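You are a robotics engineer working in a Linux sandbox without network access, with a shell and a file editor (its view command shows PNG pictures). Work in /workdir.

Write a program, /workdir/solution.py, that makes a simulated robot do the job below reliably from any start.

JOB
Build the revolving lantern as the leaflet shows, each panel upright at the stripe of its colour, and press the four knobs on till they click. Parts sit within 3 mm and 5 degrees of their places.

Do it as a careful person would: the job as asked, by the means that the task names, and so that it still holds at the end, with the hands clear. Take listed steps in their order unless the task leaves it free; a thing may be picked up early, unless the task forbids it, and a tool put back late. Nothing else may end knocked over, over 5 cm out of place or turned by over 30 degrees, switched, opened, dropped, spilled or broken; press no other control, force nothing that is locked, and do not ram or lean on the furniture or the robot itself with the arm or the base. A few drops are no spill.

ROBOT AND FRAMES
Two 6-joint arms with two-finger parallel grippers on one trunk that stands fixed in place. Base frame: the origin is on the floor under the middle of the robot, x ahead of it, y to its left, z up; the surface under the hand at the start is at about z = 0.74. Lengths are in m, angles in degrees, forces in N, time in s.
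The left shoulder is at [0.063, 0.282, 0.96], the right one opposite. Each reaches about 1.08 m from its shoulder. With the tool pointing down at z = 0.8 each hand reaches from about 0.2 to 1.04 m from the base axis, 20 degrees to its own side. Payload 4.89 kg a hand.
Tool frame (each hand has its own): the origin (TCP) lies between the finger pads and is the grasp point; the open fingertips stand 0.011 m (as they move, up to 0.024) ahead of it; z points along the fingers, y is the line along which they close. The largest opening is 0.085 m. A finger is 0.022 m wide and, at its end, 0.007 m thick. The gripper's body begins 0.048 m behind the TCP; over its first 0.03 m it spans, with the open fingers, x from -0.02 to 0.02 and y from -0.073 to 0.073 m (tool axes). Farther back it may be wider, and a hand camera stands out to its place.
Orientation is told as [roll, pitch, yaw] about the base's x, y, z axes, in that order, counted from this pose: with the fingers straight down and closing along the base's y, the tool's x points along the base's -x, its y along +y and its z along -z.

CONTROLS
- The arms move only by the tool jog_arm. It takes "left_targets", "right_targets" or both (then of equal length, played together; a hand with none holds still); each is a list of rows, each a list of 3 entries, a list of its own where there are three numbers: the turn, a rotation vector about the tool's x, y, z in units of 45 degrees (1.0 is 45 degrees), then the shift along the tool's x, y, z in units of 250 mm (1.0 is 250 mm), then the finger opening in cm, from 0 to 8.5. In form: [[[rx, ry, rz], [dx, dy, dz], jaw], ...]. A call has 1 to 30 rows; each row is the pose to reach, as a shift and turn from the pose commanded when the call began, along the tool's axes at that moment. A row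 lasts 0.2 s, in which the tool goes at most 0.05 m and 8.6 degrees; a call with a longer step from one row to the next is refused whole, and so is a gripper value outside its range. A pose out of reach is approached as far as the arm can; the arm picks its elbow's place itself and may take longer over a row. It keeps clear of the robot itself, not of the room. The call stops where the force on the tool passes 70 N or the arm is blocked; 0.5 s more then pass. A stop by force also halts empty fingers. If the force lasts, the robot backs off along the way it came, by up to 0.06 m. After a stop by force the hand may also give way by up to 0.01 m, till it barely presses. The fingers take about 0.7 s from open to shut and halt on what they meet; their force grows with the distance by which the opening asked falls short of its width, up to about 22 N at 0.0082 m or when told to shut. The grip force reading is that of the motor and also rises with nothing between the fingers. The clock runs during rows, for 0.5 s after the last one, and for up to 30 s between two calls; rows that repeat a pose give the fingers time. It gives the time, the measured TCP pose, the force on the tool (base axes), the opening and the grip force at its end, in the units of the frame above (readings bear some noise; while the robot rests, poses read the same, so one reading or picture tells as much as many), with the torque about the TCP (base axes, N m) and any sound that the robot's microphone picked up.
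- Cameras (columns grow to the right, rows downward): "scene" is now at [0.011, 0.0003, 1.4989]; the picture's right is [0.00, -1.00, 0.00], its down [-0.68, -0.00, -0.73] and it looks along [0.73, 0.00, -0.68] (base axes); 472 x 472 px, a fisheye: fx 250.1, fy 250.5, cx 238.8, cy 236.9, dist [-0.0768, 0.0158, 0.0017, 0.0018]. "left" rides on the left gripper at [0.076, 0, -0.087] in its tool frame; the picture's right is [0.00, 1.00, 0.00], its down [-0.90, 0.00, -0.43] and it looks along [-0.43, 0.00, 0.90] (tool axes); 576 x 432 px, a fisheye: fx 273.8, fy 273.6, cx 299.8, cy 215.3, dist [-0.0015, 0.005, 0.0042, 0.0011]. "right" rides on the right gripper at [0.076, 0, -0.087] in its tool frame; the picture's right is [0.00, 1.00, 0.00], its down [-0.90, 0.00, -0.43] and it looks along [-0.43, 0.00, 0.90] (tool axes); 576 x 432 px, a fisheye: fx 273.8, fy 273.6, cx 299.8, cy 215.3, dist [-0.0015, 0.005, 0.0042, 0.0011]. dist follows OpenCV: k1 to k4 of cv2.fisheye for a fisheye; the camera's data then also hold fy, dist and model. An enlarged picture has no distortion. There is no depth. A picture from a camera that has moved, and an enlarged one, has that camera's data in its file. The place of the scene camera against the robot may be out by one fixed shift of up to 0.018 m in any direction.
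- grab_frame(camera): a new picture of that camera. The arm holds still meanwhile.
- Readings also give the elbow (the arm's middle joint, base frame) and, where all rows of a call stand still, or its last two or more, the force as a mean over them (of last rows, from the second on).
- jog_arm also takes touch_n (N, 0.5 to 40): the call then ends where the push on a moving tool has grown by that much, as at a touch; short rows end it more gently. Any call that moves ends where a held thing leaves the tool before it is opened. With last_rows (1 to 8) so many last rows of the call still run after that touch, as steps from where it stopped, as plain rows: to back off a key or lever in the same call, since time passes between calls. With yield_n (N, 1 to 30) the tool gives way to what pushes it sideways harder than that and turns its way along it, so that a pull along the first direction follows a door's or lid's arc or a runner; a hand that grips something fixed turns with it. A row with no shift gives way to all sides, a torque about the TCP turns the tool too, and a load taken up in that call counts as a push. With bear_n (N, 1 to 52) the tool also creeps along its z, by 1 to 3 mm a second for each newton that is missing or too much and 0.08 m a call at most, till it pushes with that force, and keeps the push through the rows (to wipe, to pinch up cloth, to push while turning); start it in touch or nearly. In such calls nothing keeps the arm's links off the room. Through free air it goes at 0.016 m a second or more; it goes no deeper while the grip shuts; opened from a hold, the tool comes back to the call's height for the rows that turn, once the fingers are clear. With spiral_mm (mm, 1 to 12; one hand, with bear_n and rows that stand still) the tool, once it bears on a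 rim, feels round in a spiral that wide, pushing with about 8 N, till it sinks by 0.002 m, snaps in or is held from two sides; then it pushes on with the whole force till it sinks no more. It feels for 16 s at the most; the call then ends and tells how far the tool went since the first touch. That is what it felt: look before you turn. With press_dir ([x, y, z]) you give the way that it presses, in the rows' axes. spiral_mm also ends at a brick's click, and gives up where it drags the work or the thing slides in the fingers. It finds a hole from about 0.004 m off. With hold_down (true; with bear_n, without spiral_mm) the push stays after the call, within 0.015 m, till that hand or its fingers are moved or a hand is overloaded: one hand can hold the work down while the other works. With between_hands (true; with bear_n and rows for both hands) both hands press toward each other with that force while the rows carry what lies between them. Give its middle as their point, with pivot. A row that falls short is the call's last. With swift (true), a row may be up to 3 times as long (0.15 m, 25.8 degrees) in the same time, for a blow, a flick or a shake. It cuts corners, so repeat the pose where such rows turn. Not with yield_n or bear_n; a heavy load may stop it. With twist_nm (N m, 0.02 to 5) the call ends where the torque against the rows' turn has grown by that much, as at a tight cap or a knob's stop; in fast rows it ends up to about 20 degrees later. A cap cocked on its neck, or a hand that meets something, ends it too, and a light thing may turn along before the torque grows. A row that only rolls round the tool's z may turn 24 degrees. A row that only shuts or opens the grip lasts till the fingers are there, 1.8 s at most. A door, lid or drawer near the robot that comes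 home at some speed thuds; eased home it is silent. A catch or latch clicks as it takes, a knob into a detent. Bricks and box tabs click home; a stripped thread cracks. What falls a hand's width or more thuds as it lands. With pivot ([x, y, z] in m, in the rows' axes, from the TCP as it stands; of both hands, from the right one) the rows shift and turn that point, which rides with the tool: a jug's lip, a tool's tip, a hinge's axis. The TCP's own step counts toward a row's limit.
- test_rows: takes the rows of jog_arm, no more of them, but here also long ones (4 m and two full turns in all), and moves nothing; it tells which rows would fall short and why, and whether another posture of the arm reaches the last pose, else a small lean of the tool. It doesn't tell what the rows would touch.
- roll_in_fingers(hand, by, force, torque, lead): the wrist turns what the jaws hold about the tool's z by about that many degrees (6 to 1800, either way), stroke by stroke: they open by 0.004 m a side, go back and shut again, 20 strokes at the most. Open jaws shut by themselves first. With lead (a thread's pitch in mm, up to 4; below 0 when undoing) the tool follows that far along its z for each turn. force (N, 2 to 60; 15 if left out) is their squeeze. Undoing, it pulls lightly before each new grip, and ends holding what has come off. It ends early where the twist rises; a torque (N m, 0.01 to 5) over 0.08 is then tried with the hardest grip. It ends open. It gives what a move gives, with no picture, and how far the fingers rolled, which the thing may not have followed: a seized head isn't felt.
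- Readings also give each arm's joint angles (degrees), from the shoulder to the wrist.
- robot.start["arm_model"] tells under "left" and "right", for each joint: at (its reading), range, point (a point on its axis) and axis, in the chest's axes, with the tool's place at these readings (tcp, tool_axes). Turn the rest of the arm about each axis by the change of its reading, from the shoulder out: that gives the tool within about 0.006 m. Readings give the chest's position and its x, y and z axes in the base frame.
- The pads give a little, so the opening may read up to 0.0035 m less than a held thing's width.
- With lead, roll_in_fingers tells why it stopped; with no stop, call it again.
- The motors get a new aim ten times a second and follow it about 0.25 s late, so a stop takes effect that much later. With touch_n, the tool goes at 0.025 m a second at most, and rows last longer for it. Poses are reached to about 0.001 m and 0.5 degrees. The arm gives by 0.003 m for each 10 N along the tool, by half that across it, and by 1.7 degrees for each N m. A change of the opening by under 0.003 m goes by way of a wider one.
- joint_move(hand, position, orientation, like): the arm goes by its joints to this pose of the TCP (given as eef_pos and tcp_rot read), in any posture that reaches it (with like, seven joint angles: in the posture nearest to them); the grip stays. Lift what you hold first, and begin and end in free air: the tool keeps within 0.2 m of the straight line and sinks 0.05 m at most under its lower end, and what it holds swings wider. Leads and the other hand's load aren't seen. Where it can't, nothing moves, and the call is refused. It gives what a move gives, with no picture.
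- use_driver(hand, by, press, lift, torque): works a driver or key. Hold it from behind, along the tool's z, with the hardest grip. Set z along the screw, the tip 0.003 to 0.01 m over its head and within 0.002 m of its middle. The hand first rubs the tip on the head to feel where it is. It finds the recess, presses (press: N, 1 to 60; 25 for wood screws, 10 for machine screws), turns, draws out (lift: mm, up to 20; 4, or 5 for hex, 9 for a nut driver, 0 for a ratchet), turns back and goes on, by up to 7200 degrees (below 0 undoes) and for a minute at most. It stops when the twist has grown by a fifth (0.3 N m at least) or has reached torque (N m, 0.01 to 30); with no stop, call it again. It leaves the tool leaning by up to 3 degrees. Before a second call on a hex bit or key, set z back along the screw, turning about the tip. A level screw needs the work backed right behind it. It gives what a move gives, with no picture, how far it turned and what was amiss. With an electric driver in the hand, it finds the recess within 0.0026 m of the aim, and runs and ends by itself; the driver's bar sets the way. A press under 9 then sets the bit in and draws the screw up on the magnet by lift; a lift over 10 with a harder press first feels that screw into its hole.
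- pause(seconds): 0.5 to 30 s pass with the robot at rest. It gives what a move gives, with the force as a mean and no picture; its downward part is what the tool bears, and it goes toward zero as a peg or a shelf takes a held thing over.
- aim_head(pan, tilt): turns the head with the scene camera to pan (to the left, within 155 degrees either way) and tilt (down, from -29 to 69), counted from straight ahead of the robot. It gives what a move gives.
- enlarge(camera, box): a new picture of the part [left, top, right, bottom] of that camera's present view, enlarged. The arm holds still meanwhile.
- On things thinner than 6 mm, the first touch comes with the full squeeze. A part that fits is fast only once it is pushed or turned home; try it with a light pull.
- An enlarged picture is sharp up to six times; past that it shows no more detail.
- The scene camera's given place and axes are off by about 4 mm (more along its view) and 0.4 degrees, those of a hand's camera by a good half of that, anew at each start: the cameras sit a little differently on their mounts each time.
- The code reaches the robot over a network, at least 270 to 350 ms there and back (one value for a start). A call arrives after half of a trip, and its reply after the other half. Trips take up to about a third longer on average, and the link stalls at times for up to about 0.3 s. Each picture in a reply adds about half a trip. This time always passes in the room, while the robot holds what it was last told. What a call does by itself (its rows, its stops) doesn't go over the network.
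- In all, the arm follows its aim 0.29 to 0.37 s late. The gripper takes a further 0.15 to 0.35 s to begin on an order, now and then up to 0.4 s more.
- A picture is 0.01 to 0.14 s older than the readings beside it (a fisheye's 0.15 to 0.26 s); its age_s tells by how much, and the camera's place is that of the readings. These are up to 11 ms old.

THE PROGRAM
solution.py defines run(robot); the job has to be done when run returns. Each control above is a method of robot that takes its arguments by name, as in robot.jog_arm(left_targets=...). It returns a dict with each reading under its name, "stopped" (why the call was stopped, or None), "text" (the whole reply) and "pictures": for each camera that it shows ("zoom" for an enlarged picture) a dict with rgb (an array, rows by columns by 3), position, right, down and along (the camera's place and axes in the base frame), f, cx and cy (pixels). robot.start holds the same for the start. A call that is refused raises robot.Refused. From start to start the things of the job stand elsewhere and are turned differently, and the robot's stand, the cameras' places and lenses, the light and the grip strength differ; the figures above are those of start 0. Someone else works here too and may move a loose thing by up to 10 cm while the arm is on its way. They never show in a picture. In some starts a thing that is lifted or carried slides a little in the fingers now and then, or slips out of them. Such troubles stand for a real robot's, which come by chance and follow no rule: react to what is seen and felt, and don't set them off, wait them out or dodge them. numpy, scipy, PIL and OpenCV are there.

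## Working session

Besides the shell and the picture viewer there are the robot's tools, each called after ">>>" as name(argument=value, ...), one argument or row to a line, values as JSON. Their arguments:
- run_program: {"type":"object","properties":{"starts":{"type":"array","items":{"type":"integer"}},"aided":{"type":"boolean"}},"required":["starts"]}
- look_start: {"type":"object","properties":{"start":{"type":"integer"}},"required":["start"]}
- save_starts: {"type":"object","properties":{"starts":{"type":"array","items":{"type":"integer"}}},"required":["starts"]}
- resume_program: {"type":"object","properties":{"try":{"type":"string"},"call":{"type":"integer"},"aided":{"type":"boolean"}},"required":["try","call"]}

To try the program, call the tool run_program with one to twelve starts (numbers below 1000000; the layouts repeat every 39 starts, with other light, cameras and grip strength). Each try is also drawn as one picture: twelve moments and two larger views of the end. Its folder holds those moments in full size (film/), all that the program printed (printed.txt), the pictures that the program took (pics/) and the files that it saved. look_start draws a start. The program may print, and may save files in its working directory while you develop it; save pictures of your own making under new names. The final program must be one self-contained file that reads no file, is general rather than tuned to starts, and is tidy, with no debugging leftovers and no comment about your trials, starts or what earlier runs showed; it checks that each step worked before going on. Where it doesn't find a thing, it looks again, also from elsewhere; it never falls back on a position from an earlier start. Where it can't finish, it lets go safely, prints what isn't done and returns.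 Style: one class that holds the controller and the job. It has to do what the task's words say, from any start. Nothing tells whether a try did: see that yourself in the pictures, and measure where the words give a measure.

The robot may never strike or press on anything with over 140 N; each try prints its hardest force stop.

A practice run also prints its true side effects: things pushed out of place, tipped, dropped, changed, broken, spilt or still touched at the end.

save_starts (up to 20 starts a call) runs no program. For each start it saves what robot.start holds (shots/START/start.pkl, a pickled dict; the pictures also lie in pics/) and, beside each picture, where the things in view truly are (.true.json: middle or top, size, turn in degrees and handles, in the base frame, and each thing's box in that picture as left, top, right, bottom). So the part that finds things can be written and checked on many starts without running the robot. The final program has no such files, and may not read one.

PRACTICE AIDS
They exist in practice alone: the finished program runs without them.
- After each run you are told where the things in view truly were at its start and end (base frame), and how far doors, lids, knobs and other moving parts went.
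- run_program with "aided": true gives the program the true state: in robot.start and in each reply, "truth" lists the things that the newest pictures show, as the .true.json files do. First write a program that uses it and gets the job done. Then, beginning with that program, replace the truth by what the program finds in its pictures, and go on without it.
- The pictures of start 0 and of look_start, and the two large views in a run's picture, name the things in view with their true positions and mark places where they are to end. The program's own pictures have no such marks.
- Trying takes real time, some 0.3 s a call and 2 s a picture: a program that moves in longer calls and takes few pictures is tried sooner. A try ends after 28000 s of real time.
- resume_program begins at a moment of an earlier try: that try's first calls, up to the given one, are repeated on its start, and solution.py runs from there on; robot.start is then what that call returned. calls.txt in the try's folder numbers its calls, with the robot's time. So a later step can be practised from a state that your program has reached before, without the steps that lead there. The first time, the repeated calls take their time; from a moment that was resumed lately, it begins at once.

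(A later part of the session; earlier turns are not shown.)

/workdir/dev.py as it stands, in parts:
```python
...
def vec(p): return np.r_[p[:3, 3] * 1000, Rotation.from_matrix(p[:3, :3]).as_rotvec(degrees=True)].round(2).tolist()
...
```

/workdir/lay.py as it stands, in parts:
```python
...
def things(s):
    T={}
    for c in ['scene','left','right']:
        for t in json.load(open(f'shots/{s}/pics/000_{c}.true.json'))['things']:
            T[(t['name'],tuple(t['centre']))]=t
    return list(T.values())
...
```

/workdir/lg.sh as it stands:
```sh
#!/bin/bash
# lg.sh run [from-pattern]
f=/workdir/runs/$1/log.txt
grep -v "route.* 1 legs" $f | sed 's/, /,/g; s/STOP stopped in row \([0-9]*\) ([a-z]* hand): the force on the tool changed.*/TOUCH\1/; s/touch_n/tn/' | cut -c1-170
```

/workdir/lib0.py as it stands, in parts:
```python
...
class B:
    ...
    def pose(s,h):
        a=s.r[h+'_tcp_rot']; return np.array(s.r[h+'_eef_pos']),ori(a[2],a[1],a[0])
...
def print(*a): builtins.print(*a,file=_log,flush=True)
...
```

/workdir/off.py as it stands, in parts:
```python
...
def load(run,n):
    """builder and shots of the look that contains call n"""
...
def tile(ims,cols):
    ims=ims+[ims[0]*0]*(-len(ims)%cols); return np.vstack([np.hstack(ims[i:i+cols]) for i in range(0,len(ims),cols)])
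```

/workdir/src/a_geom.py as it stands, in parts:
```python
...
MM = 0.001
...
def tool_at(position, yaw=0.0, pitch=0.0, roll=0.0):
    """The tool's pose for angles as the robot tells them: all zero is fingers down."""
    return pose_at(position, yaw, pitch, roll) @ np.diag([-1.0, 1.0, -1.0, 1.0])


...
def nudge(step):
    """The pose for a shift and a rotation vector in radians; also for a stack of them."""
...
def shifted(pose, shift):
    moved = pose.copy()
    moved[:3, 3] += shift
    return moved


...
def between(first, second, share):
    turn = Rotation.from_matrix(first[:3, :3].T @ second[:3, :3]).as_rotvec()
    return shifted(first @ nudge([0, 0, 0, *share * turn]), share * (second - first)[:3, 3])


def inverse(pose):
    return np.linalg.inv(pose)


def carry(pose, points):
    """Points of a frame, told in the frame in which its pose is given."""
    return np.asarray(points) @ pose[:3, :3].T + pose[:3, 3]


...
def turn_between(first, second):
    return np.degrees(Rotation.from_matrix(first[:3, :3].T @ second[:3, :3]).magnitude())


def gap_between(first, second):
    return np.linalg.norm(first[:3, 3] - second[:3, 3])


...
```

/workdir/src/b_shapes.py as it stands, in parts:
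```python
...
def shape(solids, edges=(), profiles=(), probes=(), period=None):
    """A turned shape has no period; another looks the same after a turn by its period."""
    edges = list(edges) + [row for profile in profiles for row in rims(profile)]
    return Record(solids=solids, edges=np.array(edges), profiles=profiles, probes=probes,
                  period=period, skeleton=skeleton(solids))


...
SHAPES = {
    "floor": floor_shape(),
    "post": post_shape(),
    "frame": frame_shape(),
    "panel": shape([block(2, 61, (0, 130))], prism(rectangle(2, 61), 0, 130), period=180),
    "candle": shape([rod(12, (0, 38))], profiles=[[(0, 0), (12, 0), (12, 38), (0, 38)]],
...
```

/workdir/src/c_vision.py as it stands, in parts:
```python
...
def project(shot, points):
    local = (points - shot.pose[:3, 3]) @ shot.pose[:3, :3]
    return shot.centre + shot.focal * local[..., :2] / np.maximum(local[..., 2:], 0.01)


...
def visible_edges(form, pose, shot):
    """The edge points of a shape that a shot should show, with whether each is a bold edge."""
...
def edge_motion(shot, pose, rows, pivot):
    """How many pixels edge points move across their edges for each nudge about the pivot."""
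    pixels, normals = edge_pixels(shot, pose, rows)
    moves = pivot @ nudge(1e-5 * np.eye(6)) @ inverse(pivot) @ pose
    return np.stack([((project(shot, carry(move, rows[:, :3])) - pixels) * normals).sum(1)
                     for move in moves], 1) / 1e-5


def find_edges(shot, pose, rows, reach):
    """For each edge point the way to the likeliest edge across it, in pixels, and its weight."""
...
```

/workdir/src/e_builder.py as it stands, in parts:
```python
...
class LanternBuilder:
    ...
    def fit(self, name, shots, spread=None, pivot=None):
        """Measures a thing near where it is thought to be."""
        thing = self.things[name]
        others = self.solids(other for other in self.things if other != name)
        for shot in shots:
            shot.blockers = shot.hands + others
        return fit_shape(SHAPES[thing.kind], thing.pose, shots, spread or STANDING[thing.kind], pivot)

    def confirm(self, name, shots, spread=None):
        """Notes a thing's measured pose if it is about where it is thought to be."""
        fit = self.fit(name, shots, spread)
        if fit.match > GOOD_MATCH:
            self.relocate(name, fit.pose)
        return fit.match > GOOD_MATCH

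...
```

```bash
cd /workdir && ./lg.sh 014_start0 | sed -n '/MOUNT blue-red/,/MOUNT red-y/p' | sed -n '18,50p'; cat > t9.py <<'E'
exec(open('off.py').read())
run='014_start0'
ims=[]
for n in (245,322):
    b,S=load(run,n); name=[l.name for l in b.load.values() if l][0]
    for s in S:
        p=b.things[name].pose; c=project(s,carry(p,[[0,0,.008]]))[0]; r=int(.022*s.focal/np.linalg.norm(s.pose[:3,3]-p[:3,3]))
        im=cv2.getRectSubPix(s.image[:,:,::-1].astype(np.uint8).copy(),(2*r,2*r),tuple(c)); print(s.image.shape,r)
        ims.append(cv2.resize(im,(500,500),interpolation=cv2.INTER_CUBIC))
cv2.imwrite('pics/m.png',tile(ims,2))
E
python t9.py
```

```text
   j236 t559.1 r n10  p[0.7701,-0.3583,1.1004] r[-0.3,-0.1,74.1] F[0.6,0.3,-0.5] T[-0.01,0.02,-0.03] g0.0181  
   j237 t563.9 r n19  p[0.722,0.0438,1.1019] r[0.0,-0.1,89.8] F[-0.2,0.3,-1.1] T[0.01,-0.03,0.05] g0.0181  
   j238 t566.7 r n9  p[0.7604,0.0443,0.9323] r[0.0,-0.1,89.8] F[-0.1,-0.2,0.1] T[-0.01,0.03,0.01] g0.0181  
  fit floor @240 m0.98 d[0.66,0.27,0.0,0.0,0.0,-0.02] at[ 0.8253 -0.02    0.7389] 0.8s
  fit post 1 @240 m0.89 d[-0.67,0.2,1.18,0.6,0.12,0.26] at[0.7617 0.0449 0.7909] 0.6s
   j242 t572.4 r n3  p[0.7603,0.0445,0.917] r[0.5,-0.1,90.3] F[0.4,-0.4,-1.4] T[0.0,-0.01,0.02] g0.0181  
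  fit floor @244 m0.98 d[-0.09,-0.02,0.0,0.0,0.0,-0.04] at[ 0.8252 -0.02    0.7389] 0.6s
  fit post 1 @244 m0.89 d[-0.0,-0.12,-0.02,0.05,0.09,0.21] at[0.7606 0.0449 0.7758] 0.5s
   j246 t577.8 r n3  p[0.7606,0.0445,0.9135] r[0.5,-0.1,90.3] F[0.1,0.5,0.4] T[0.0,0.0,0.0] g0.0181  
   j247 t579.3 r n3  p[0.7606,0.0445,0.9135] r[0.5,-0.1,90.3] F[0.0,-0.6,0.4] T[-0.02,0.02,0.0] g0.0181  
   j248 t580.9 r n3  p[0.7607,0.0444,0.9134] r[1.0,-0.6,90.3] F[0.2,-0.5,-0.2] T[0.03,0.02,0.0] g0.0181  
   j249 t582.5 r n3  p[0.7607,0.0444,0.9134] r[1.0,-0.6,90.3] F[0.2,0.1,0.4] T[0.01,0.02,0.0] g0.0181  
   j250 t585.5 r n9 {'tn': 2.5} p[0.7601,0.0444,0.907] r[0.5,-0.1,90.3] F[-0.4,0.0,0.2] T[-0.01,0.0,0.0] g0.0181  TOUCH9
   j251 t587.1 r n3  p[0.7603,0.0444,0.9127] r[0.5,-0.1,90.3] F[-0.2,0.0,-0.9] T[-0.01,-0.02,-0.03] g0.0181  
  fit floor @253 m0.99 d[0.07,0.14,0.0,0.0,0.0,0.05] at[ 0.8252 -0.0199  0.7389] 0.7s
  fit post 1 @253 m0.89 d[-0.19,0.32,-0.02,0.08,0.18,0.22] at[0.7606 0.0445 0.7714] 0.4s
   j255 t592.4 r n3  p[0.7604,0.0442,0.9134] r[0.9,-0.4,90.9] F[-0.2,0.4,-0.7] T[0.0,0.01,-0.01] g0.0181  
   j256 t594.0 r n3  p[0.7604,0.0442,0.9132] r[0.8,-0.4,90.9] F[-0.2,-0.7,-0.6] T[-0.01,-0.02,0.0] g0.0181  
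   j257 t595.6 r n3  p[0.7604,0.0442,0.9132] r[0.9,-0.4,90.9] F[-0.5,-0.8,0.2] T[0.04,-0.01,-0.02] g0.0181  
   j258 t597.1 r n3  p[0.7604,0.0442,0.9132] r[0.9,-0.4,90.9] F[0.8,0.1,0.0] T[0.01,0.01,0.02] g0.0181  
   j259 t600.0 r n9 {'tn': 2.5} p[0.7611,0.0441,0.907] r[0.7,-0.4,90.4] F[0.6,-0.5,-0.7] T[-0.04,-0.04,0.04] g0.0181  TOUCH9
   j260 t601.6 r n3  p[0.7607,0.0441,0.9129] r[0.9,-0.4,90.4] F[-0.8,-0.2,-0.1] T[0.02,-0.01,0.02] g0.0181  
  fit floor @262 m0.98 d[-0.08,-0.15,0.0,0.0,0.0,-0.06] at[ 0.8252 -0.0201  0.7389] 0.7s
  fit post 1 @262 m0.88 d[0.04,0.12,0.26,0.14,-0.04,0.22] at[0.7603 0.045  0.7713] 0.5s
   j264 t607.0 r n3  p[0.7607,0.0441,0.9138] r[0.8,-0.4,90.9] F[-0.3,1.0,-0.5] T[0.06,-0.02,0.0] g0.0181  
   j265 t608.6 r n3  p[0.7615,0.0443,0.9129] r[0.8,-0.4,90.9] F[0.6,0.5,0.3] T[-0.01,0.01,0.02] g0.0181  
   j266 t611.5 r n8 {'tn': 2.5} p[0.761,0.0445,0.9068] r[0.8,-0.4,90.9] F[-0.3,-0.8,-0.1] T[-0.03,-0.1,-0.02] g0.0181  TOUCH8
   j267 t613.1 r n3  p[0.7612,0.0436,0.9132] r[0.9,-0.4,90.9] F[-0.3,-0.2,0.8] T[-0.02,0.01,0.03] g0.0181  
  fit floor @269 m0.98 d[0.01,0.05,0.0,0.0,0.0,0.02] at[ 0.8252 -0.02    0.7389] 0.6s
  fit post 1 @269 m0.88 d[-0.01,0.14,-0.08,-0.01,0.31,0.2] at[0.7607 0.0437 0.7716] 0.4s
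   j271 t618.4 r n3  p[0.761,0.0446,0.9129] r[0.8,-0.4,90.9] F[0.4,0.2,-0.7] T[0.02,0.03,0.05] g0.0181  
   j272 t620.0 r n3  p[0.761,0.0446,0.9129] r[0.8,-0.4,90.9] F[0.3,-0.6,-0.5] T[0.01,-0.01,0.0] g0.0181  
   j273 t621.6 r n3  p[0.761,0.0445,0.9128] r[0.8,-0.9,91.4] F[0.0,0.1,0.3] T[0.03,-0.01,0.02] g0.0181  
(576, 576, 3) 45
(576, 576, 3) 17
(576, 576, 3) 34
(576, 576, 3) 46
```

View /workdir/pics/m.png

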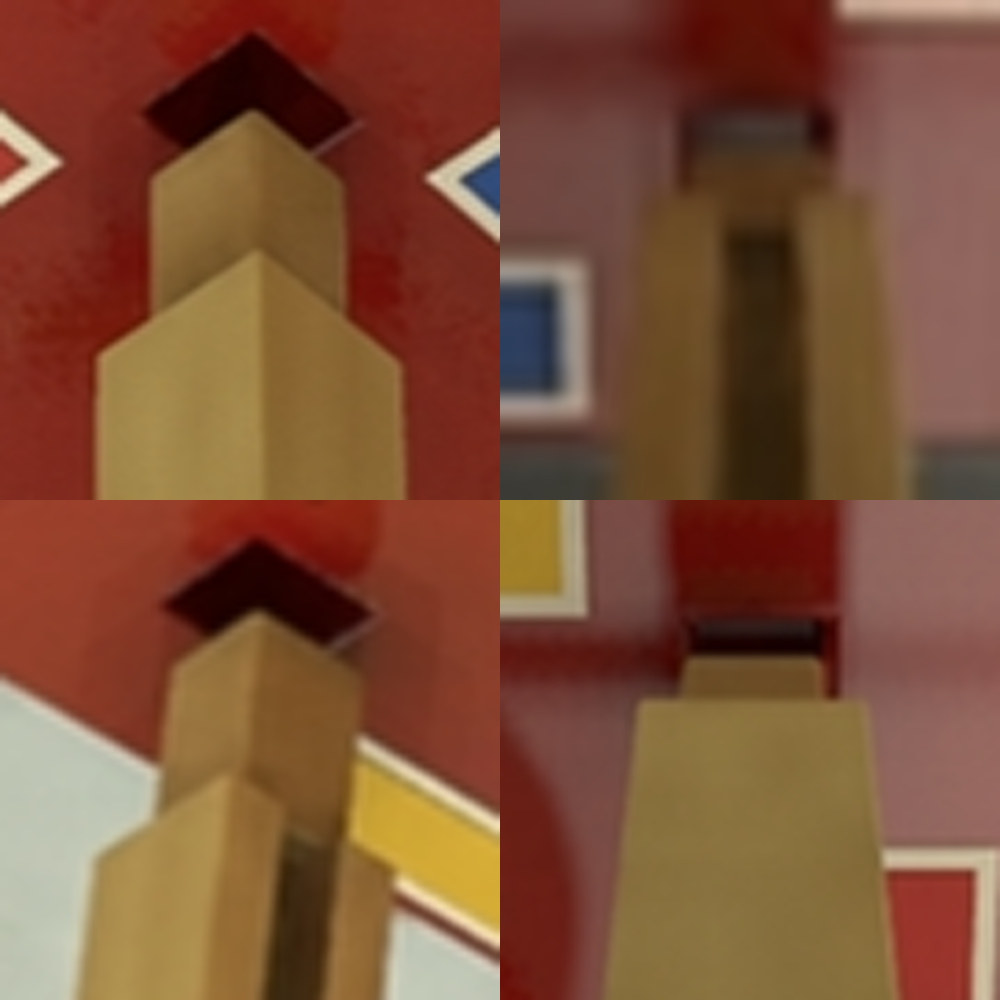

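View /workdir/runs/014_start0/fit_0244_post1.jpg

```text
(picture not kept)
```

```bash
cd /workdir && cat > shp.py <<'E'
# joint fit of poses and model-edge group shifts
def groups_fit(cases, form, groups, iters=6):
    """cases: (shots, pose); groups: name -> f(rows)->(n,3) displacement direction. returns shifts mm"""
    names=list(groups); g=np.zeros(len(names)); poses=[p.copy() for s,p in cases]
    for it in range(iters):
        reach=(4,3,2,2,1.5,1.5,1.5,1.5)[it]
        A=[];B=[];W=[]
        for c,(shots,_) in enumerate(cases):
            for sh in shots:
                rows,bold=visible_edges(form,poses[c],sh)
                if len(rows)<5: continue
                D=[groups[n](rows) for n in names]
                rows=rows.copy(); rows[:,:3]+=sum(d*x for d,x in zip(D,g))
                off,w=find_edges(sh,poses[c],rows,reach); M=edge_motion(sh,poses[c],rows,poses[c])
                a=np.zeros((len(rows),len(names)+6*len(cases))); a[:,len(names)+6*c:len(names)+6*c+6]=M
                for k,d in enumerate(D): a[:,k]=(M[:,:3]*d).sum(1)
                A.append(a);B.append(off);W.append(w*np.where(bold,1,.3))
        A,B,W=map(np.concatenate,(A,B,W)); x=np.zeros(A.shape[1])
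        P=np.r_[[1/.003**2]*len(names),([1/.002**2]*3+[1/.02**2]*3)*len(cases)]
        for _ in range(6):
            t=W/(1+((B-A@x)/(.35*reach))**2); H=A.T@(A*t[:,None])+np.diag(P); x=np.linalg.solve(H,A.T@(B*t))
        g+=x[:len(names)]
        for c in range(len(cases)): poses[c]=poses[c]@nudge(x[len(names)+6*c:len(names)+6*c+6])
    sd=np.sqrt(np.diag(np.linalg.inv(H)))[:len(names)]*.5
    print({n:(round(v*1e3,2),round(s*1e3,2)) for n,v,s in zip(names,g,sd)},'rms',np.sqrt((t*B**2).sum()/t.sum()))
    return poses
def level(h): return lambda r:((abs(r[:,2]-h*MM)<1e-5)&(abs(r[:,5])<.01))[:,None]*Z
def case(run,n,name):
    b,S=load(run,n)
    b.confirm('floor',S); f=b.fit(name,S,(3,3,3,2,2,2)); return b,S,f
E
cat > t9.py <<'E'
exec(open('off.py').read()); exec(open('shp.py').read())
run='014_start0'; C=[];Bs=[]
for n,k in ((166,3),(170,3),(181,3),(202,2),(206,2),(220,2),(240,1),(244,1),(253,1),(301,1),(317,0),(321,0),(335,0),(154,3),(188,2),(226,1),(306,0)):
    b,S,f=case(run,n,f'post {k}'); C.append((S,f.pose)); Bs.append(b)
def wid(z0,z1,h): return lambda r:((r[:,2]>z0*MM-1e-6)&(r[:,2]<z1*MM+1e-6))[:,None]*(abs(abs(r[:,:3])-h*MM)<1e-6)*np.sign(r[:,:3])*[1,1,0]
P=groups_fit(C,SHAPES['post'],dict(tip=level(0),top=level(152),pin=lambda r:(r[:,2]>.166)[:,None]*Z,tw=wid(0,19,6),bw=wid(19,152,9),gw=wid(19,152,2.8)),8)
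for p,b in zip(P,Bs): print(vec(inverse(b.things['floor'].pose)@p))
E
python t9.py
```

```text
{'tip': (np.float64(-1.17), np.float64(0.08)), 'top': (np.float64(-1.99), np.float64(0.07)), 'pin': (np.float64(-2.12), np.float64(0.08)), 'tw': (np.float64(-0.24), np.float64(0.02)), 'bw': (np.float64(-0.14), np.float64(0.01)), 'gw': (np.float64(0.08), np.float64(0.01))} rms 0.33043730900693585
[64.89, 64.91, 52.24, -1.01, -0.25, -179.57]
[64.53, 64.77, 36.4, -0.1, -0.23, -179.55]
[65.79, 64.81, 10.84, -0.16, 0.06, 179.59]
[65.54, -67.01, 55.16, 0.18, 0.06, 90.33]
[65.44, -65.07, 38.43, 0.16, 0.03, 90.47]
[66.3, -62.96, 11.28, 0.24, -0.82, 89.5]
[-64.23, 65.37, 53.8, 0.37, -0.27, -91.49]
[-65.48, 65.45, 38.75, -0.15, 0.15, -90.67]
[-65.6, 65.31, 34.49, -0.09, 0.06, -90.78]
[-64.87, 65.63, 12.25, -0.01, -0.26, -89.42]
[-64.09, -66.41, 50.53, -1.46, -0.43, -2.37]
[-63.93, -64.8, 36.9, 0.49, -0.15, -2.21]
[-64.2, -62.94, 11.27, 0.67, -0.23, -1.04]
[-26.83, -238.23, 13.75, 0.23, 0.07, -105.45]
[-42.41, -288.06, 12.82, -0.19, 0.34, -105.31]
[-54.81, -339.75, 13.44, -0.47, -0.36, -105.6]
[-68.12, -388.17, 13.85, 0.14, -0.23, -105.4]
```

```bash
cd /workdir && cat > solution.py <<'E'
import numpy as np
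def run(robot):
    def go(rot,sh,n=2):
        r=robot.jog_arm(right_targets=[[[v/45 for v in rot],[v/250 for v in sh],8.5]]*n); return r
    def show(tag,r): print(tag,(np.array(r['right_eef_pos'])*1000).round(1).tolist(),r['right_tcp_rot'],r['right_joint angles'])
    show('0',go([0,0,0],[0,0,0]))
    for step in [.2]*8+[-.2]*8+[.02,-.02,0,.02,3,-3,3,-3]: show(f'x{step}',go([0,0,0],[step,0,0]))
    for step in [.1]*8+[-.1]*8+[.01,-.01,0,.01,2,-2,2,-2]: show(f'ry{step}',go([0,step,0],[0,0,0]))
    for step in [5,5,-5,-5]: show(f'z{step}',go([0,0,0],[0,0,step]))
E
```

```text
(no output)
```

>>> run_program(
  starts=[0],
)

```text
start 0: the program ran to its end; ended at 73 s after 53 calls; force stops 0; side effects: none; picture: runs/015_start0/film.png
truly, at the start (base frame, m): stub candle middle [0.705, -0.151, 0.759], turned 117.0 degrees; picture drum middle [1.027, 0.469, 0.784], turned 104.0 degrees; grooved post middle [0.799, -0.258, 0.836], turned -105.0 degrees; grooved post middle [0.785, -0.308, 0.836], turned -105.0 degrees; grooved post middle [0.771, -0.358, 0.836], turned -105.0 degrees; grooved post middle [0.757, -0.408, 0.836], turned -105.0 degrees; red blossom panel middle [0.808, 0.167, 0.813], turned -90.0 degrees; yellow butterfly panel middle [0.724, 0.166, 0.813], turned -90.0 degrees; green lotus panel middle [0.85, 0.167, 0.813], turned -90.0 degrees; blue moon panel middle [0.766, 0.167, 0.813], turned -90.0 degrees; top frame middle [0.969, -0.231, 0.744], turned -84.0 degrees; corner knob middle [0.632, 0.235, 0.752], turned 111.0 degrees; corner knob middle [0.683, 0.429, 0.752], turned -81.0 degrees; corner knob middle [0.914, 0.31, 0.752], turned 56.0 degrees; corner knob middle [0.712, 0.293, 0.752], turned 76.0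 degrees; post block middle [0.778, -0.333, 0.755], turned -105.0 degrees
truly, at the end (base frame, m): stub candle middle [0.705, -0.151, 0.759], turned 117.0 degrees; picture drum middle [1.027, 0.469, 0.784], turned 104.0 degrees; grooved post middle [0.799, -0.258, 0.836], turned -105.0 degrees; grooved post middle [0.785, -0.308, 0.836], turned -105.0 degrees; grooved post middle [0.771, -0.358, 0.836], turned -105.0 degrees; grooved post middle [0.757, -0.408, 0.836], turned -105.0 degrees; red blossom panel middle [0.808, 0.167, 0.813], turned -90.0 degrees; yellow butterfly panel middle [0.724, 0.166, 0.813], turned -90.0 degrees; green lotus panel middle [0.85, 0.167, 0.813], turned -90.0 degrees; blue moon panel middle [0.766, 0.167, 0.813], turned -90.0 degrees; top frame middle [0.969, -0.231, 0.744], turned -84.0 degrees; corner knob middle [0.632, 0.235, 0.752], turned 111.0 degrees; corner knob middle [0.683, 0.429, 0.752], turned -81.0 degrees; corner knob middle [0.914, 0.31, 0.752], turned 56.0 degrees; corner knob middle [0.712, 0.293, 0.752], turned 76.0 degrees; post block middle [0.778, -0.333, 0.755], turned -105.0 degrees
1030.2] [0.0, 0.0, 0.0] [8.1, 18.0, 0.0, 85.6, 103.6, 90.0, 8.1]
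ry0.1 [646.9, -200.9, 1030.3] [0.0, 0.0, 0.0] [8.1, 18.0, 0.0, 85.6, 103.6, 90.0, 8.1]
ry0.1 [646.9, -200.9, 1030.3] [0.0, 0.0, 0.0] [8.1, 18.0, 0.0, 85.6, 103.6, 90.0, 8.1]
ry0.1 [646.9, -201.0, 1030.3] [0.0, 0.0, 0.0] [8.1, 18.0, 0.0, 85.6, 103.6, 90.0, 8.1]
ry0.1 [646.2, -200.8, 1030.4] [0.0, 0.5, 0.0] [8.1, 18.1, 0.0, 85.3, 102.9, 89.9, 8.1]
ry0.1 [646.1, -200.8, 1030.4] [0.0, 0.5, 0.0] [8.1, 18.1, 0.0, 85.3, 102.9, 89.9, 8.1]
ry0.1 [646.1, -200.8, 1030.4] [0.0, 0.5, 0.0] [8.1, 18.1, 0.0, 85.3, 102.9, 89.9, 8.1]
ry0.1 [646.1, -200.8, 1030.4] [0.0, 0.5, 0.0] [8.1, 18.1, 0.0, 85.3, 102.9, 89.9, 8.1]
ry0.1 [646.1, -200.8, 1030.4] [0.0, 0.5, 0.0] [8.1, 18.1, 0.0, 85.3, 102.9, 89.9, 8.1]
ry-0.1 [646.2, -200.8, 1030.5] [0.0, 0.5, 0.0] [8.1, 18.1, 0.0, 85.3, 102.9, 89.9, 8.1]
ry-0.1 [646.2, -200.8, 1030.4] [0.0, 0.5, 0.0] [8.1, 18.1, 0.0, 85.3, 102.9, 89.9, 8.1]
ry-0.1 [646.2, -200.8, 1030.4] [0.0, 0.5, 0.0] [8.1, 18.1, 0.0, 85.3, 102.9, 89.9, 8.1]
ry-0.1 [646.2, -200.8, 1030.4] [0.0, 0.5, 0.0] [8.1, 18.1, 0.0, 85.3, 102.9, 89.9, 8.1]
ry-0.1 [647.2, -200.9, 1030.2] [0.0, 0.5, 0.0] [8.1, 18.2, 0.0, 85.1, 102.8, 89.9, 8.1]
ry-0.1 [647.2, -200.9, 1030.3] [0.0, 0.5, 0.0] [8.1, 18.2, 0.0, 85.1, 102.9, 89.9, 8.1]
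ry-0.1 [647.0, -200.9, 1030.3] [0.0, 0.0, 0.0] [8.1, 18.0, 0.0, 85.6, 103.6, 90.0, 8.1]
ry-0.1 [647.1, -200.9, 1030.3] [0.0, 0.0, 0.0] [8.1, 18.0, 0.0, 85.6, 103.6, 90.0, 8.1]
ry0.01 [647.1, -200.9, 1030.3] [0.0, 0.0, 0.0] [8.1, 18.0, 0.0, 85.6, 103.6, 90.0, 8.1]
ry-0.01 [647.2, -201.8, 1030.2] [0.0, 0.0, 0.0] [8.0, 17.9, 0.0, 85.7, 103.6, 90.0, 8.0]
ry0 [647.2, -201.8, 1030.1] [0.0, 0.0, 0.0] [8.0, 17.9, 0.0, 85.7, 103.6, 90.0, 8.0]
ry0.01 [647.2, -201.8, 1030.1] [0.0, 0.0, 0.0] [8.0, 17.9, 0.0, 85.7, 103.6, 90.0, 8.0]
ry2 [646.7, -201.6, 1030.6] [0.0, 2.2, 0.0] [7.9, 18.9, 0.0, 83.7, 100.5, 89.7, 7.9]
ry-2 [646.4, -201.7, 1030.4] [0.0, 0.1, 0.0] [8.0, 17.9, 0.0, 85.7, 103.5, 90.0, 8.0]
ry2 [646.6, -200.9, 1030.9] [0.0, 2.0, 0.0] [8.0, 18.8, 0.0, 83.8, 100.7, 89.7, 8.0]
ry-2 [646.7, -201.0, 1030.4] [0.0, -0.1, 0.0] [8.1, 17.9, 0.0, 85.8, 103.8, 90.0, 8.1]
z5 [646.6, -200.8, 1025.0] [0.0, -0.1, 0.0] [8.1, 18.0, 0.0, 86.3, 104.5, 90.0, 8.1]
z5 [645.5, -201.0, 1019.7] [0.0, -0.1, 0.0] [8.1, 18.1, 0.0, 87.1, 105.3, 90.0, 8.1]
z-5 [646.6, -201.0, 1025.1] [0.0, -0.1, 0.0] [8.1, 18.0, 0.0, 86.4, 104.5, 90.0, 8.1]
z-5 [646.5, -200.9, 1030.2] [0.0, -0.1, 0.0] [8.1, 17.8, 0.0, 85.8, 103.8, 90.0, 8.1]
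```

```bash
cd /workdir && cat runs/015_start0/printed.txt | sed 's/, /,/g'
```

```text
0 [646.8,-201.0,1030.1] [0.0,0.0,0.0] [8.1,17.9,0.0,85.7,103.6,90.0,8.1]
x0.2 [646.8,-201.1,1030.1] [0.0,0.0,0.0] [8.1,17.9,0.0,85.7,103.6,90.0,8.1]
x0.2 [646.8,-201.0,1030.1] [0.0,0.0,0.0] [8.1,17.9,0.0,85.7,103.6,90.0,8.1]
x0.2 [646.8,-201.0,1030.1] [0.0,0.0,0.0] [8.1,17.9,0.0,85.7,103.6,90.0,8.1]
x0.2 [646.8,-201.1,1030.1] [0.0,0.0,0.0] [8.1,17.9,0.0,85.7,103.6,90.0,8.1]
x0.2 [645.9,-201.0,1030.1] [0.0,0.0,0.0] [8.1,17.8,0.0,85.8,103.7,90.0,8.1]
x0.2 [645.9,-201.1,1030.1] [0.0,0.0,0.0] [8.1,17.8,0.0,85.8,103.7,90.0,8.1]
x0.2 [645.9,-201.1,1030.1] [0.0,0.0,0.0] [8.1,17.8,0.0,85.8,103.7,90.0,8.1]
x0.2 [645.9,-201.1,1030.1] [0.0,0.0,0.0] [8.1,17.8,0.0,85.8,103.7,90.0,8.1]
x-0.2 [645.9,-201.1,1030.1] [0.0,0.0,0.0] [8.1,17.8,0.0,85.8,103.7,90.0,8.1]
x-0.2 [645.9,-201.1,1030.1] [0.0,0.0,0.0] [8.1,17.8,0.0,85.8,103.7,90.0,8.1]
x-0.2 [645.9,-201.1,1030.1] [0.0,0.0,0.0] [8.1,17.8,0.0,85.8,103.7,90.0,8.1]
x-0.2 [645.9,-201.1,1030.1] [0.0,0.0,0.0] [8.1,17.8,0.0,85.8,103.7,90.0,8.1]
x-0.2 [647.0,-201.9,1030.2] [0.0,0.0,0.0] [8.0,17.9,0.0,85.7,103.6,90.0,8.0]
x-0.2 [646.9,-200.9,1030.1] [0.0,0.0,0.0] [8.1,17.9,0.0,85.7,103.6,90.0,8.1]
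x-0.2 [646.9,-200.9,1030.1] [0.0,0.0,0.0] [8.1,17.9,0.0,85.7,103.6,90.0,8.1]
x-0.2 [646.9,-201.0,1030.1] [0.0,0.0,0.0] [8.1,17.9,0.0,85.7,103.6,90.0,8.1]
x0.02 [646.9,-201.0,1030.1] [0.0,0.0,0.0] [8.1,17.9,0.0,85.7,103.6,90.0,8.1]
x-0.02 [646.9,-201.0,1030.1] [0.0,0.0,0.0] [8.1,17.9,0.0,85.7,103.6,90.0,8.1]
x0 [646.9,-201.0,1030.1] [0.0,0.0,0.0] [8.1,17.9,0.0,85.7,103.6,90.0,8.1]
x0.02 [646.9,-201.0,1030.1] [0.0,0.0,0.0] [8.1,17.9,0.0,85.7,103.6,90.0,8.1]
x3 [643.9,-200.9,1029.9] [0.0,0.0,0.0] [8.2,17.5,0.0,86.2,103.7,90.0,8.2]
x-3 [647.1,-201.0,1030.0] [0.0,0.0,0.0] [8.1,18.0,0.0,85.6,103.6,90.0,8.1]
x3 [643.9,-200.8,1030.1] [0.0,0.0,0.0] [8.2,17.6,0.0,86.2,103.7,90.0,8.2]
x-3 [646.9,-201.0,1030.2] [0.0,0.0,0.0] [8.1,18.0,0.0,85.6,103.6,90.0,8.1]
ry0.1 [646.9,-200.9,1030.3] [0.0,0.0,0.0] [8.1,18.0,0.0,85.6,103.6,90.0,8.1]
ry0.1 [646.9,-200.9,1030.3] [0.0,0.0,0.0] [8.1,18.0,0.0,85.6,103.6,90.0,8.1]
ry0.1 [646.9,-201.0,1030.3] [0.0,0.0,0.0] [8.1,18.0,0.0,85.6,103.6,90.0,8.1]
ry0.1 [646.2,-200.8,1030.4] [0.0,0.5,0.0] [8.1,18.1,0.0,85.3,102.9,89.9,8.1]
ry0.1 [646.1,-200.8,1030.4] [0.0,0.5,0.0] [8.1,18.1,0.0,85.3,102.9,89.9,8.1]
ry0.1 [646.1,-200.8,1030.4] [0.0,0.5,0.0] [8.1,18.1,0.0,85.3,102.9,89.9,8.1]
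ry0.1 [646.1,-200.8,1030.4] [0.0,0.5,0.0] [8.1,18.1,0.0,85.3,102.9,89.9,8.1]
ry0.1 [646.1,-200.8,1030.4] [0.0,0.5,0.0] [8.1,18.1,0.0,85.3,102.9,89.9,8.1]
ry-0.1 [646.2,-200.8,1030.5] [0.0,0.5,0.0] [8.1,18.1,0.0,85.3,102.9,89.9,8.1]
ry-0.1 [646.2,-200.8,1030.4] [0.0,0.5,0.0] [8.1,18.1,0.0,85.3,102.9,89.9,8.1]
ry-0.1 [646.2,-200.8,1030.4] [0.0,0.5,0.0] [8.1,18.1,0.0,85.3,102.9,89.9,8.1]
ry-0.1 [646.2,-200.8,1030.4] [0.0,0.5,0.0] [8.1,18.1,0.0,85.3,102.9,89.9,8.1]
ry-0.1 [647.2,-200.9,1030.2] [0.0,0.5,0.0] [8.1,18.2,0.0,85.1,102.8,89.9,8.1]
ry-0.1 [647.2,-200.9,1030.3] [0.0,0.5,0.0] [8.1,18.2,0.0,85.1,102.9,89.9,8.1]
ry-0.1 [647.0,-200.9,1030.3] [0.0,0.0,0.0] [8.1,18.0,0.0,85.6,103.6,90.0,8.1]
ry-0.1 [647.1,-200.9,1030.3] [0.0,0.0,0.0] [8.1,18.0,0.0,85.6,103.6,90.0,8.1]
ry0.01 [647.1,-200.9,1030.3] [0.0,0.0,0.0] [8.1,18.0,0.0,85.6,103.6,90.0,8.1]
ry-0.01 [647.2,-201.8,1030.2] [0.0,0.0,0.0] [8.0,17.9,0.0,85.7,103.6,90.0,8.0]
ry0 [647.2,-201.8,1030.1] [0.0,0.0,0.0] [8.0,17.9,0.0,85.7,103.6,90.0,8.0]
ry0.01 [647.2,-201.8,1030.1] [0.0,0.0,0.0] [8.0,17.9,0.0,85.7,103.6,90.0,8.0]
ry2 [646.7,-201.6,1030.6] [0.0,2.2,0.0] [7.9,18.9,0.0,83.7,100.5,89.7,7.9]
ry-2 [646.4,-201.7,1030.4] [0.0,0.1,0.0] [8.0,17.9,0.0,85.7,103.5,90.0,8.0]
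ry2 [646.6,-200.9,1030.9] [0.0,2.0,0.0] [8.0,18.8,0.0,83.8,100.7,89.7,8.0]
ry-2 [646.7,-201.0,1030.4] [0.0,-0.1,0.0] [8.1,17.9,0.0,85.8,103.8,90.0,8.1]
z5 [646.6,-200.8,1025.0] [0.0,-0.1,0.0] [8.1,18.0,0.0,86.3,104.5,90.0,8.1]
z5 [645.5,-201.0,1019.7] [0.0,-0.1,0.0] [8.1,18.1,0.0,87.1,105.3,90.0,8.1]
z-5 [646.6,-201.0,1025.1] [0.0,-0.1,0.0] [8.1,18.0,0.0,86.4,104.5,90.0,8.1]
z-5 [646.5,-200.9,1030.2] [0.0,-0.1,0.0] [8.1,17.8,0.0,85.8,103.8,90.0,8.1]
```

```bash
cd /workdir && cat src/a_geom.py > solution.py && cat >> solution.py <<'E'
def run(robot):
    np.set_printoptions(precision=2,suppress=True)
    tool=lambda r: tool_at(r['right_eef_pos'],*r['right_tcp_rot'][::-1])
    S=Record(aim=tool(robot.start))
    def go(tag,goal,n=None,**o):
        n=n or int(max(gap_between(S.aim,goal)/.02,turn_between(S.aim,goal)/4))+2
        P=[between(S.aim,goal,s) for s in np.linspace(0,1,n+1)[1:]]+([] if o else [goal])
        rows=[[(Rotation.from_matrix(s[:3,:3]).as_rotvec(degrees=True)/45).tolist(),(s[:3,3]/.25).tolist(),0] for s in inverse(S.aim)@np.array(P)]
        r=robot.jog_arm(right_targets=rows,**o); t=tool(r)
        print(tag,((t-goal)[:3,3]*1000).round(1),Rotation.from_matrix(t[:3,:3]@goal[:3,:3].T).as_rotvec(degrees=True).round(1),r['right_ft_force'] if r['stopped'] else '')
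        S.aim=t if r['stopped'] else goal
    rng=np.random.default_rng(1)
    for k in range(14): go('far',tool_at(rng.uniform((.6,-.45,1.05),(.8,-.05,1.15)),rng.uniform(-45,45),rng.uniform(-25,10)))
    base=tool_at((.66,-.1,.95),10,-15); go('base',base)
    for k in range(5): go('down',shifted(S.aim,-.03*Z))
    for rep in range(3):
        go('touch',shifted(S.aim,-.045*Z),25,touch_n=3)
        for k in range(3): go(' up',shifted(S.aim,.004*Z))
        for k in range(4): go(' feel',shifted(S.aim,-.002*Z),2,touch_n=3)
        go(' up',shifted(S.aim,.02*Z))
    go('up',shifted(S.aim,.2*Z))
E
```

```text
(no output)
```

>>> run_program(
  starts=[0],
)

```text
start 0: the program ran to its end; ended at 121 s after 48 calls; force stops 0; side effects: none; picture: runs/016_start0/film.png
truly, at the start (base frame, m): stub candle middle [0.705, -0.151, 0.759], turned 117.0 degrees; picture drum middle [1.027, 0.469, 0.784], turned 104.0 degrees; grooved post middle [0.799, -0.258, 0.836], turned -105.0 degrees; grooved post middle [0.785, -0.308, 0.836], turned -105.0 degrees; grooved post middle [0.771, -0.358, 0.836], turned -105.0 degrees; grooved post middle [0.757, -0.408, 0.836], turned -105.0 degrees; red blossom panel middle [0.808, 0.167, 0.813], turned -90.0 degrees; yellow butterfly panel middle [0.724, 0.166, 0.813], turned -90.0 degrees; green lotus panel middle [0.85, 0.167, 0.813], turned -90.0 degrees; blue moon panel middle [0.766, 0.167, 0.813], turned -90.0 degrees; top frame middle [0.969, -0.231, 0.744], turned -84.0 degrees; corner knob middle [0.632, 0.235, 0.752], turned 111.0 degrees; corner knob middle [0.683, 0.429, 0.752], turned -81.0 degrees; corner knob middle [0.914, 0.31, 0.752], turned 56.0 degrees; corner knob middle [0.712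, 0.293, 0.752], turned 76.0 degrees; post block middle [0.778, -0.333, 0.755], turned -105.0 degrees
truly, at the end (base frame, m): stub candle middle [0.705, -0.151, 0.759], turned 117.0 degrees; picture drum middle [1.027, 0.469, 0.784], turned 104.0 degrees; grooved post middle [0.799, -0.258, 0.836], turned -105.0 degrees; grooved post middle [0.785, -0.308, 0.836], turned -105.0 degrees; grooved post middle [0.771, -0.358, 0.836], turned -105.0 degrees; grooved post middle [0.757, -0.408, 0.836], turned -105.0 degrees; red blossom panel middle [0.808, 0.167, 0.813], turned -90.0 degrees; yellow butterfly panel middle [0.724, 0.166, 0.813], turned -90.0 degrees; green lotus panel middle [0.85, 0.167, 0.813], turned -90.0 degrees; blue moon panel middle [0.766, 0.167, 0.813], turned -90.0 degrees; top frame middle [0.969, -0.231, 0.744], turned -84.0 degrees; corner knob middle [0.632, 0.235, 0.752], turned 111.0 degrees; corner knob middle [0.683, 0.429, 0.752], turned -81.0 degrees; corner knob middle [0.914, 0.31, 0.752], turned 56.0 degrees; corner knob middle [0.712, 0.293, 0.752], turned 76.0 degrees; lantern floor middle [0.825, -0.02, 0.808], turned -90.0 degrees
far [0.2 0.7 0.4] [ 0.1 -0.1  0.1] 
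far [-0.7  0.   0.1] [ 0.2  0.1 -0.1] 
far [-0.2  0.9 -0.9] [ 0.2 -0.2 -0.1] 
far [-0.2  0.2  0.3] [0.2 0.2 0. ] 
far [-0.3  0.1 -0.8] [-0.1 -0.  -0.1] 
far [-0.7 -0.1  0.6] [-0.2 -0.1  0.1] 
far [0.9 0.1 0.2] [ 0.1 -0.  -0.1] 
far [ 0.6  0.9 -1.1] [0.1 0.1 0.1] 
far [-0.1 -0.2  0.1] [-0.1  0.  -0.2] 
far [ 1.1  0.  -1.7] [-0.1  0.1 -0. ] 
far [-0.4  0.9 -0.5] [0.1 0.  0. ] 
far [-0.5  0.2  0.1] [ 0.   0.1 -0.2] 
far [ 0.3 -1.4  1. ] [ 0.2  0.  -0. ] 
far [-0.1 -1.1  0.2] [ 0.1  0.  -0.3] 
base [ 0.4  0.8 -0.3] [ 0.2 -0.1 -0.2] 
down [ 0.   0.5 -1. ] [ 0.2  0.  -0.2] 
down [-0.7 -0.1 -0.2] [ 0.2 -0.1 -0.2] 
down [-0.4  0.2 -1. ] [ 0.2 -0.1 -0.2] 
down [-1.  -0.1 -0.8] [ 0.2 -0.1 -0.2] 
down [-1.   1.   0.2] [ 0.2 -0.1 -0.2] 
touch [-0.5  0.2 10.7] [ 0.2  0.  -0.2] [0.1, 0.7, 0.5]
 up [ 0.2 -0.1  0.2] [ 0.  -0.1  0. ] 
 up [1.2 0.1 0.3] [ 0.  -0.1  0. ] 
 up [ 0.1 -1.   0.2] [ 0.  -0.1  0. ] 
 feel [0.1 0.  1. ] [ 0.  -0.1  0. ] 
 feel [0.  0.  0.2] [ 0.  -0.1  0. ] 
 feel [ 0.1 -0.1  0.5] [ 0.  -0.1  0. ] 
 feel [ 0.1 -0.1  0.5] [ 0.  -0.1  0. ] 
 up [-0.1 -0.9 -0.1] [ 0.  -0.1  0. ] 
touch [ 0.3  0.1 21.2] [0. 0. 0.] [0.3, -0.3, -0.6]
 up [ 0.2 -0.1  0. ] [ 0.  -0.1  0. ] 
 up [0.1 0.  0.1] [ 0.  -0.1  0. ] 
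 up [ 0.3 -0.1 -0.1] [ 0.  -0.1  0. ] 
 feel [ 0.3 -0.1  0. ] [ 0.  -0.1  0. ] 
 feel [-0.9 -0.1  0.2] [ 0.  -0.1  0.1] 
 feel [-0.4 -0.4  0.3] [ 0.  -0.1  0. ] 
 feel [-0.6  0.   0.5] [ 0.  -0.1  0. ] 
 up [-0.1 -0.5  0.6] [ 0.  -0.1  0. ] 
touch [ 0.  -0.6 20.9] [0. 0. 0.] [0.2, 0.5, 0.8]
 up [0.  0.9 0.1] [ 0.  -0.1  0. ] 
 up [ 0.1  0.9 -0.1] [ 0.  -0.1  0. ] 
 up [ 0.  -0.1  0.1] [ 0.  -0.1  0. ] 
 feel [ 0.1 -1.   0.1] [ 0.  -0.1  0.1] 
 feel [0.  0.  0.2] [ 0.  -0.1  0. ] 
 feel [-0.1  0.2  0.2] [ 0.  -0.1  0. ] 
 feel [0.1 0.1 0.5] [ 0.  -0.1  0. ] 
 up [0.5 0.1 0.3] [0. 0. 0.] 
up [-1.1  0.9  0.1] [ 0.  -0.1  0. ]
```

```bash
cd /workdir && cat runs/016_start0/printed.txt | sed 's/  */ /g'
```

```text
far [0.2 0.7 0.4] [ 0.1 -0.1 0.1] 
far [-0.7 0. 0.1] [ 0.2 0.1 -0.1] 
far [-0.2 0.9 -0.9] [ 0.2 -0.2 -0.1] 
far [-0.2 0.2 0.3] [0.2 0.2 0. ] 
far [-0.3 0.1 -0.8] [-0.1 -0. -0.1] 
far [-0.7 -0.1 0.6] [-0.2 -0.1 0.1] 
far [0.9 0.1 0.2] [ 0.1 -0. -0.1] 
far [ 0.6 0.9 -1.1] [0.1 0.1 0.1] 
far [-0.1 -0.2 0.1] [-0.1 0. -0.2] 
far [ 1.1 0. -1.7] [-0.1 0.1 -0. ] 
far [-0.4 0.9 -0.5] [0.1 0. 0. ] 
far [-0.5 0.2 0.1] [ 0. 0.1 -0.2] 
far [ 0.3 -1.4 1. ] [ 0.2 0. -0. ] 
far [-0.1 -1.1 0.2] [ 0.1 0. -0.3] 
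base [ 0.4 0.8 -0.3] [ 0.2 -0.1 -0.2] 
down [ 0. 0.5 -1. ] [ 0.2 0. -0.2] 
down [-0.7 -0.1 -0.2] [ 0.2 -0.1 -0.2] 
down [-0.4 0.2 -1. ] [ 0.2 -0.1 -0.2] 
down [-1. -0.1 -0.8] [ 0.2 -0.1 -0.2] 
down [-1. 1. 0.2] [ 0.2 -0.1 -0.2] 
touch [-0.5 0.2 10.7] [ 0.2 0. -0.2] [0.1, 0.7, 0.5]
 up [ 0.2 -0.1 0.2] [ 0. -0.1 0. ] 
 up [1.2 0.1 0.3] [ 0. -0.1 0. ] 
 up [ 0.1 -1. 0.2] [ 0. -0.1 0. ] 
 feel [0.1 0. 1. ] [ 0. -0.1 0. ] 
 feel [0. 0. 0.2] [ 0. -0.1 0. ] 
 feel [ 0.1 -0.1 0.5] [ 0. -0.1 0. ] 
 feel [ 0.1 -0.1 0.5] [ 0. -0.1 0. ] 
 up [-0.1 -0.9 -0.1] [ 0. -0.1 0. ] 
touch [ 0.3 0.1 21.2] [0. 0. 0.] [0.3, -0.3, -0.6]
 up [ 0.2 -0.1 0. ] [ 0. -0.1 0. ] 
 up [0.1 0. 0.1] [ 0. -0.1 0. ] 
 up [ 0.3 -0.1 -0.1] [ 0. -0.1 0. ] 
 feel [ 0.3 -0.1 0. ] [ 0. -0.1 0. ] 
 feel [-0.9 -0.1 0.2] [ 0. -0.1 0.1] 
 feel [-0.4 -0.4 0.3] [ 0. -0.1 0. ] 
 feel [-0.6 0. 0.5] [ 0. -0.1 0. ] 
 up [-0.1 -0.5 0.6] [ 0. -0.1 0. ] 
touch [ 0. -0.6 20.9] [0. 0. 0.] [0.2, 0.5, 0.8]
 up [0. 0.9 0.1] [ 0. -0.1 0. ] 
 up [ 0.1 0.9 -0.1] [ 0. -0.1 0. ] 
 up [ 0. -0.1 0.1] [ 0. -0.1 0. ] 
 feel [ 0.1 -1. 0.1] [ 0. -0.1 0.1] 
 feel [0. 0. 0.2] [ 0. -0.1 0. ] 
 feel [-0.1 0.2 0.2] [ 0. -0.1 0. ] 
 feel [0.1 0.1 0.5] [ 0. -0.1 0. ] 
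 up [0.5 0.1 0.3] [0. 0. 0.] 
up [-1.1 0.9 0.1] [ 0. -0.1 0. ] 
```

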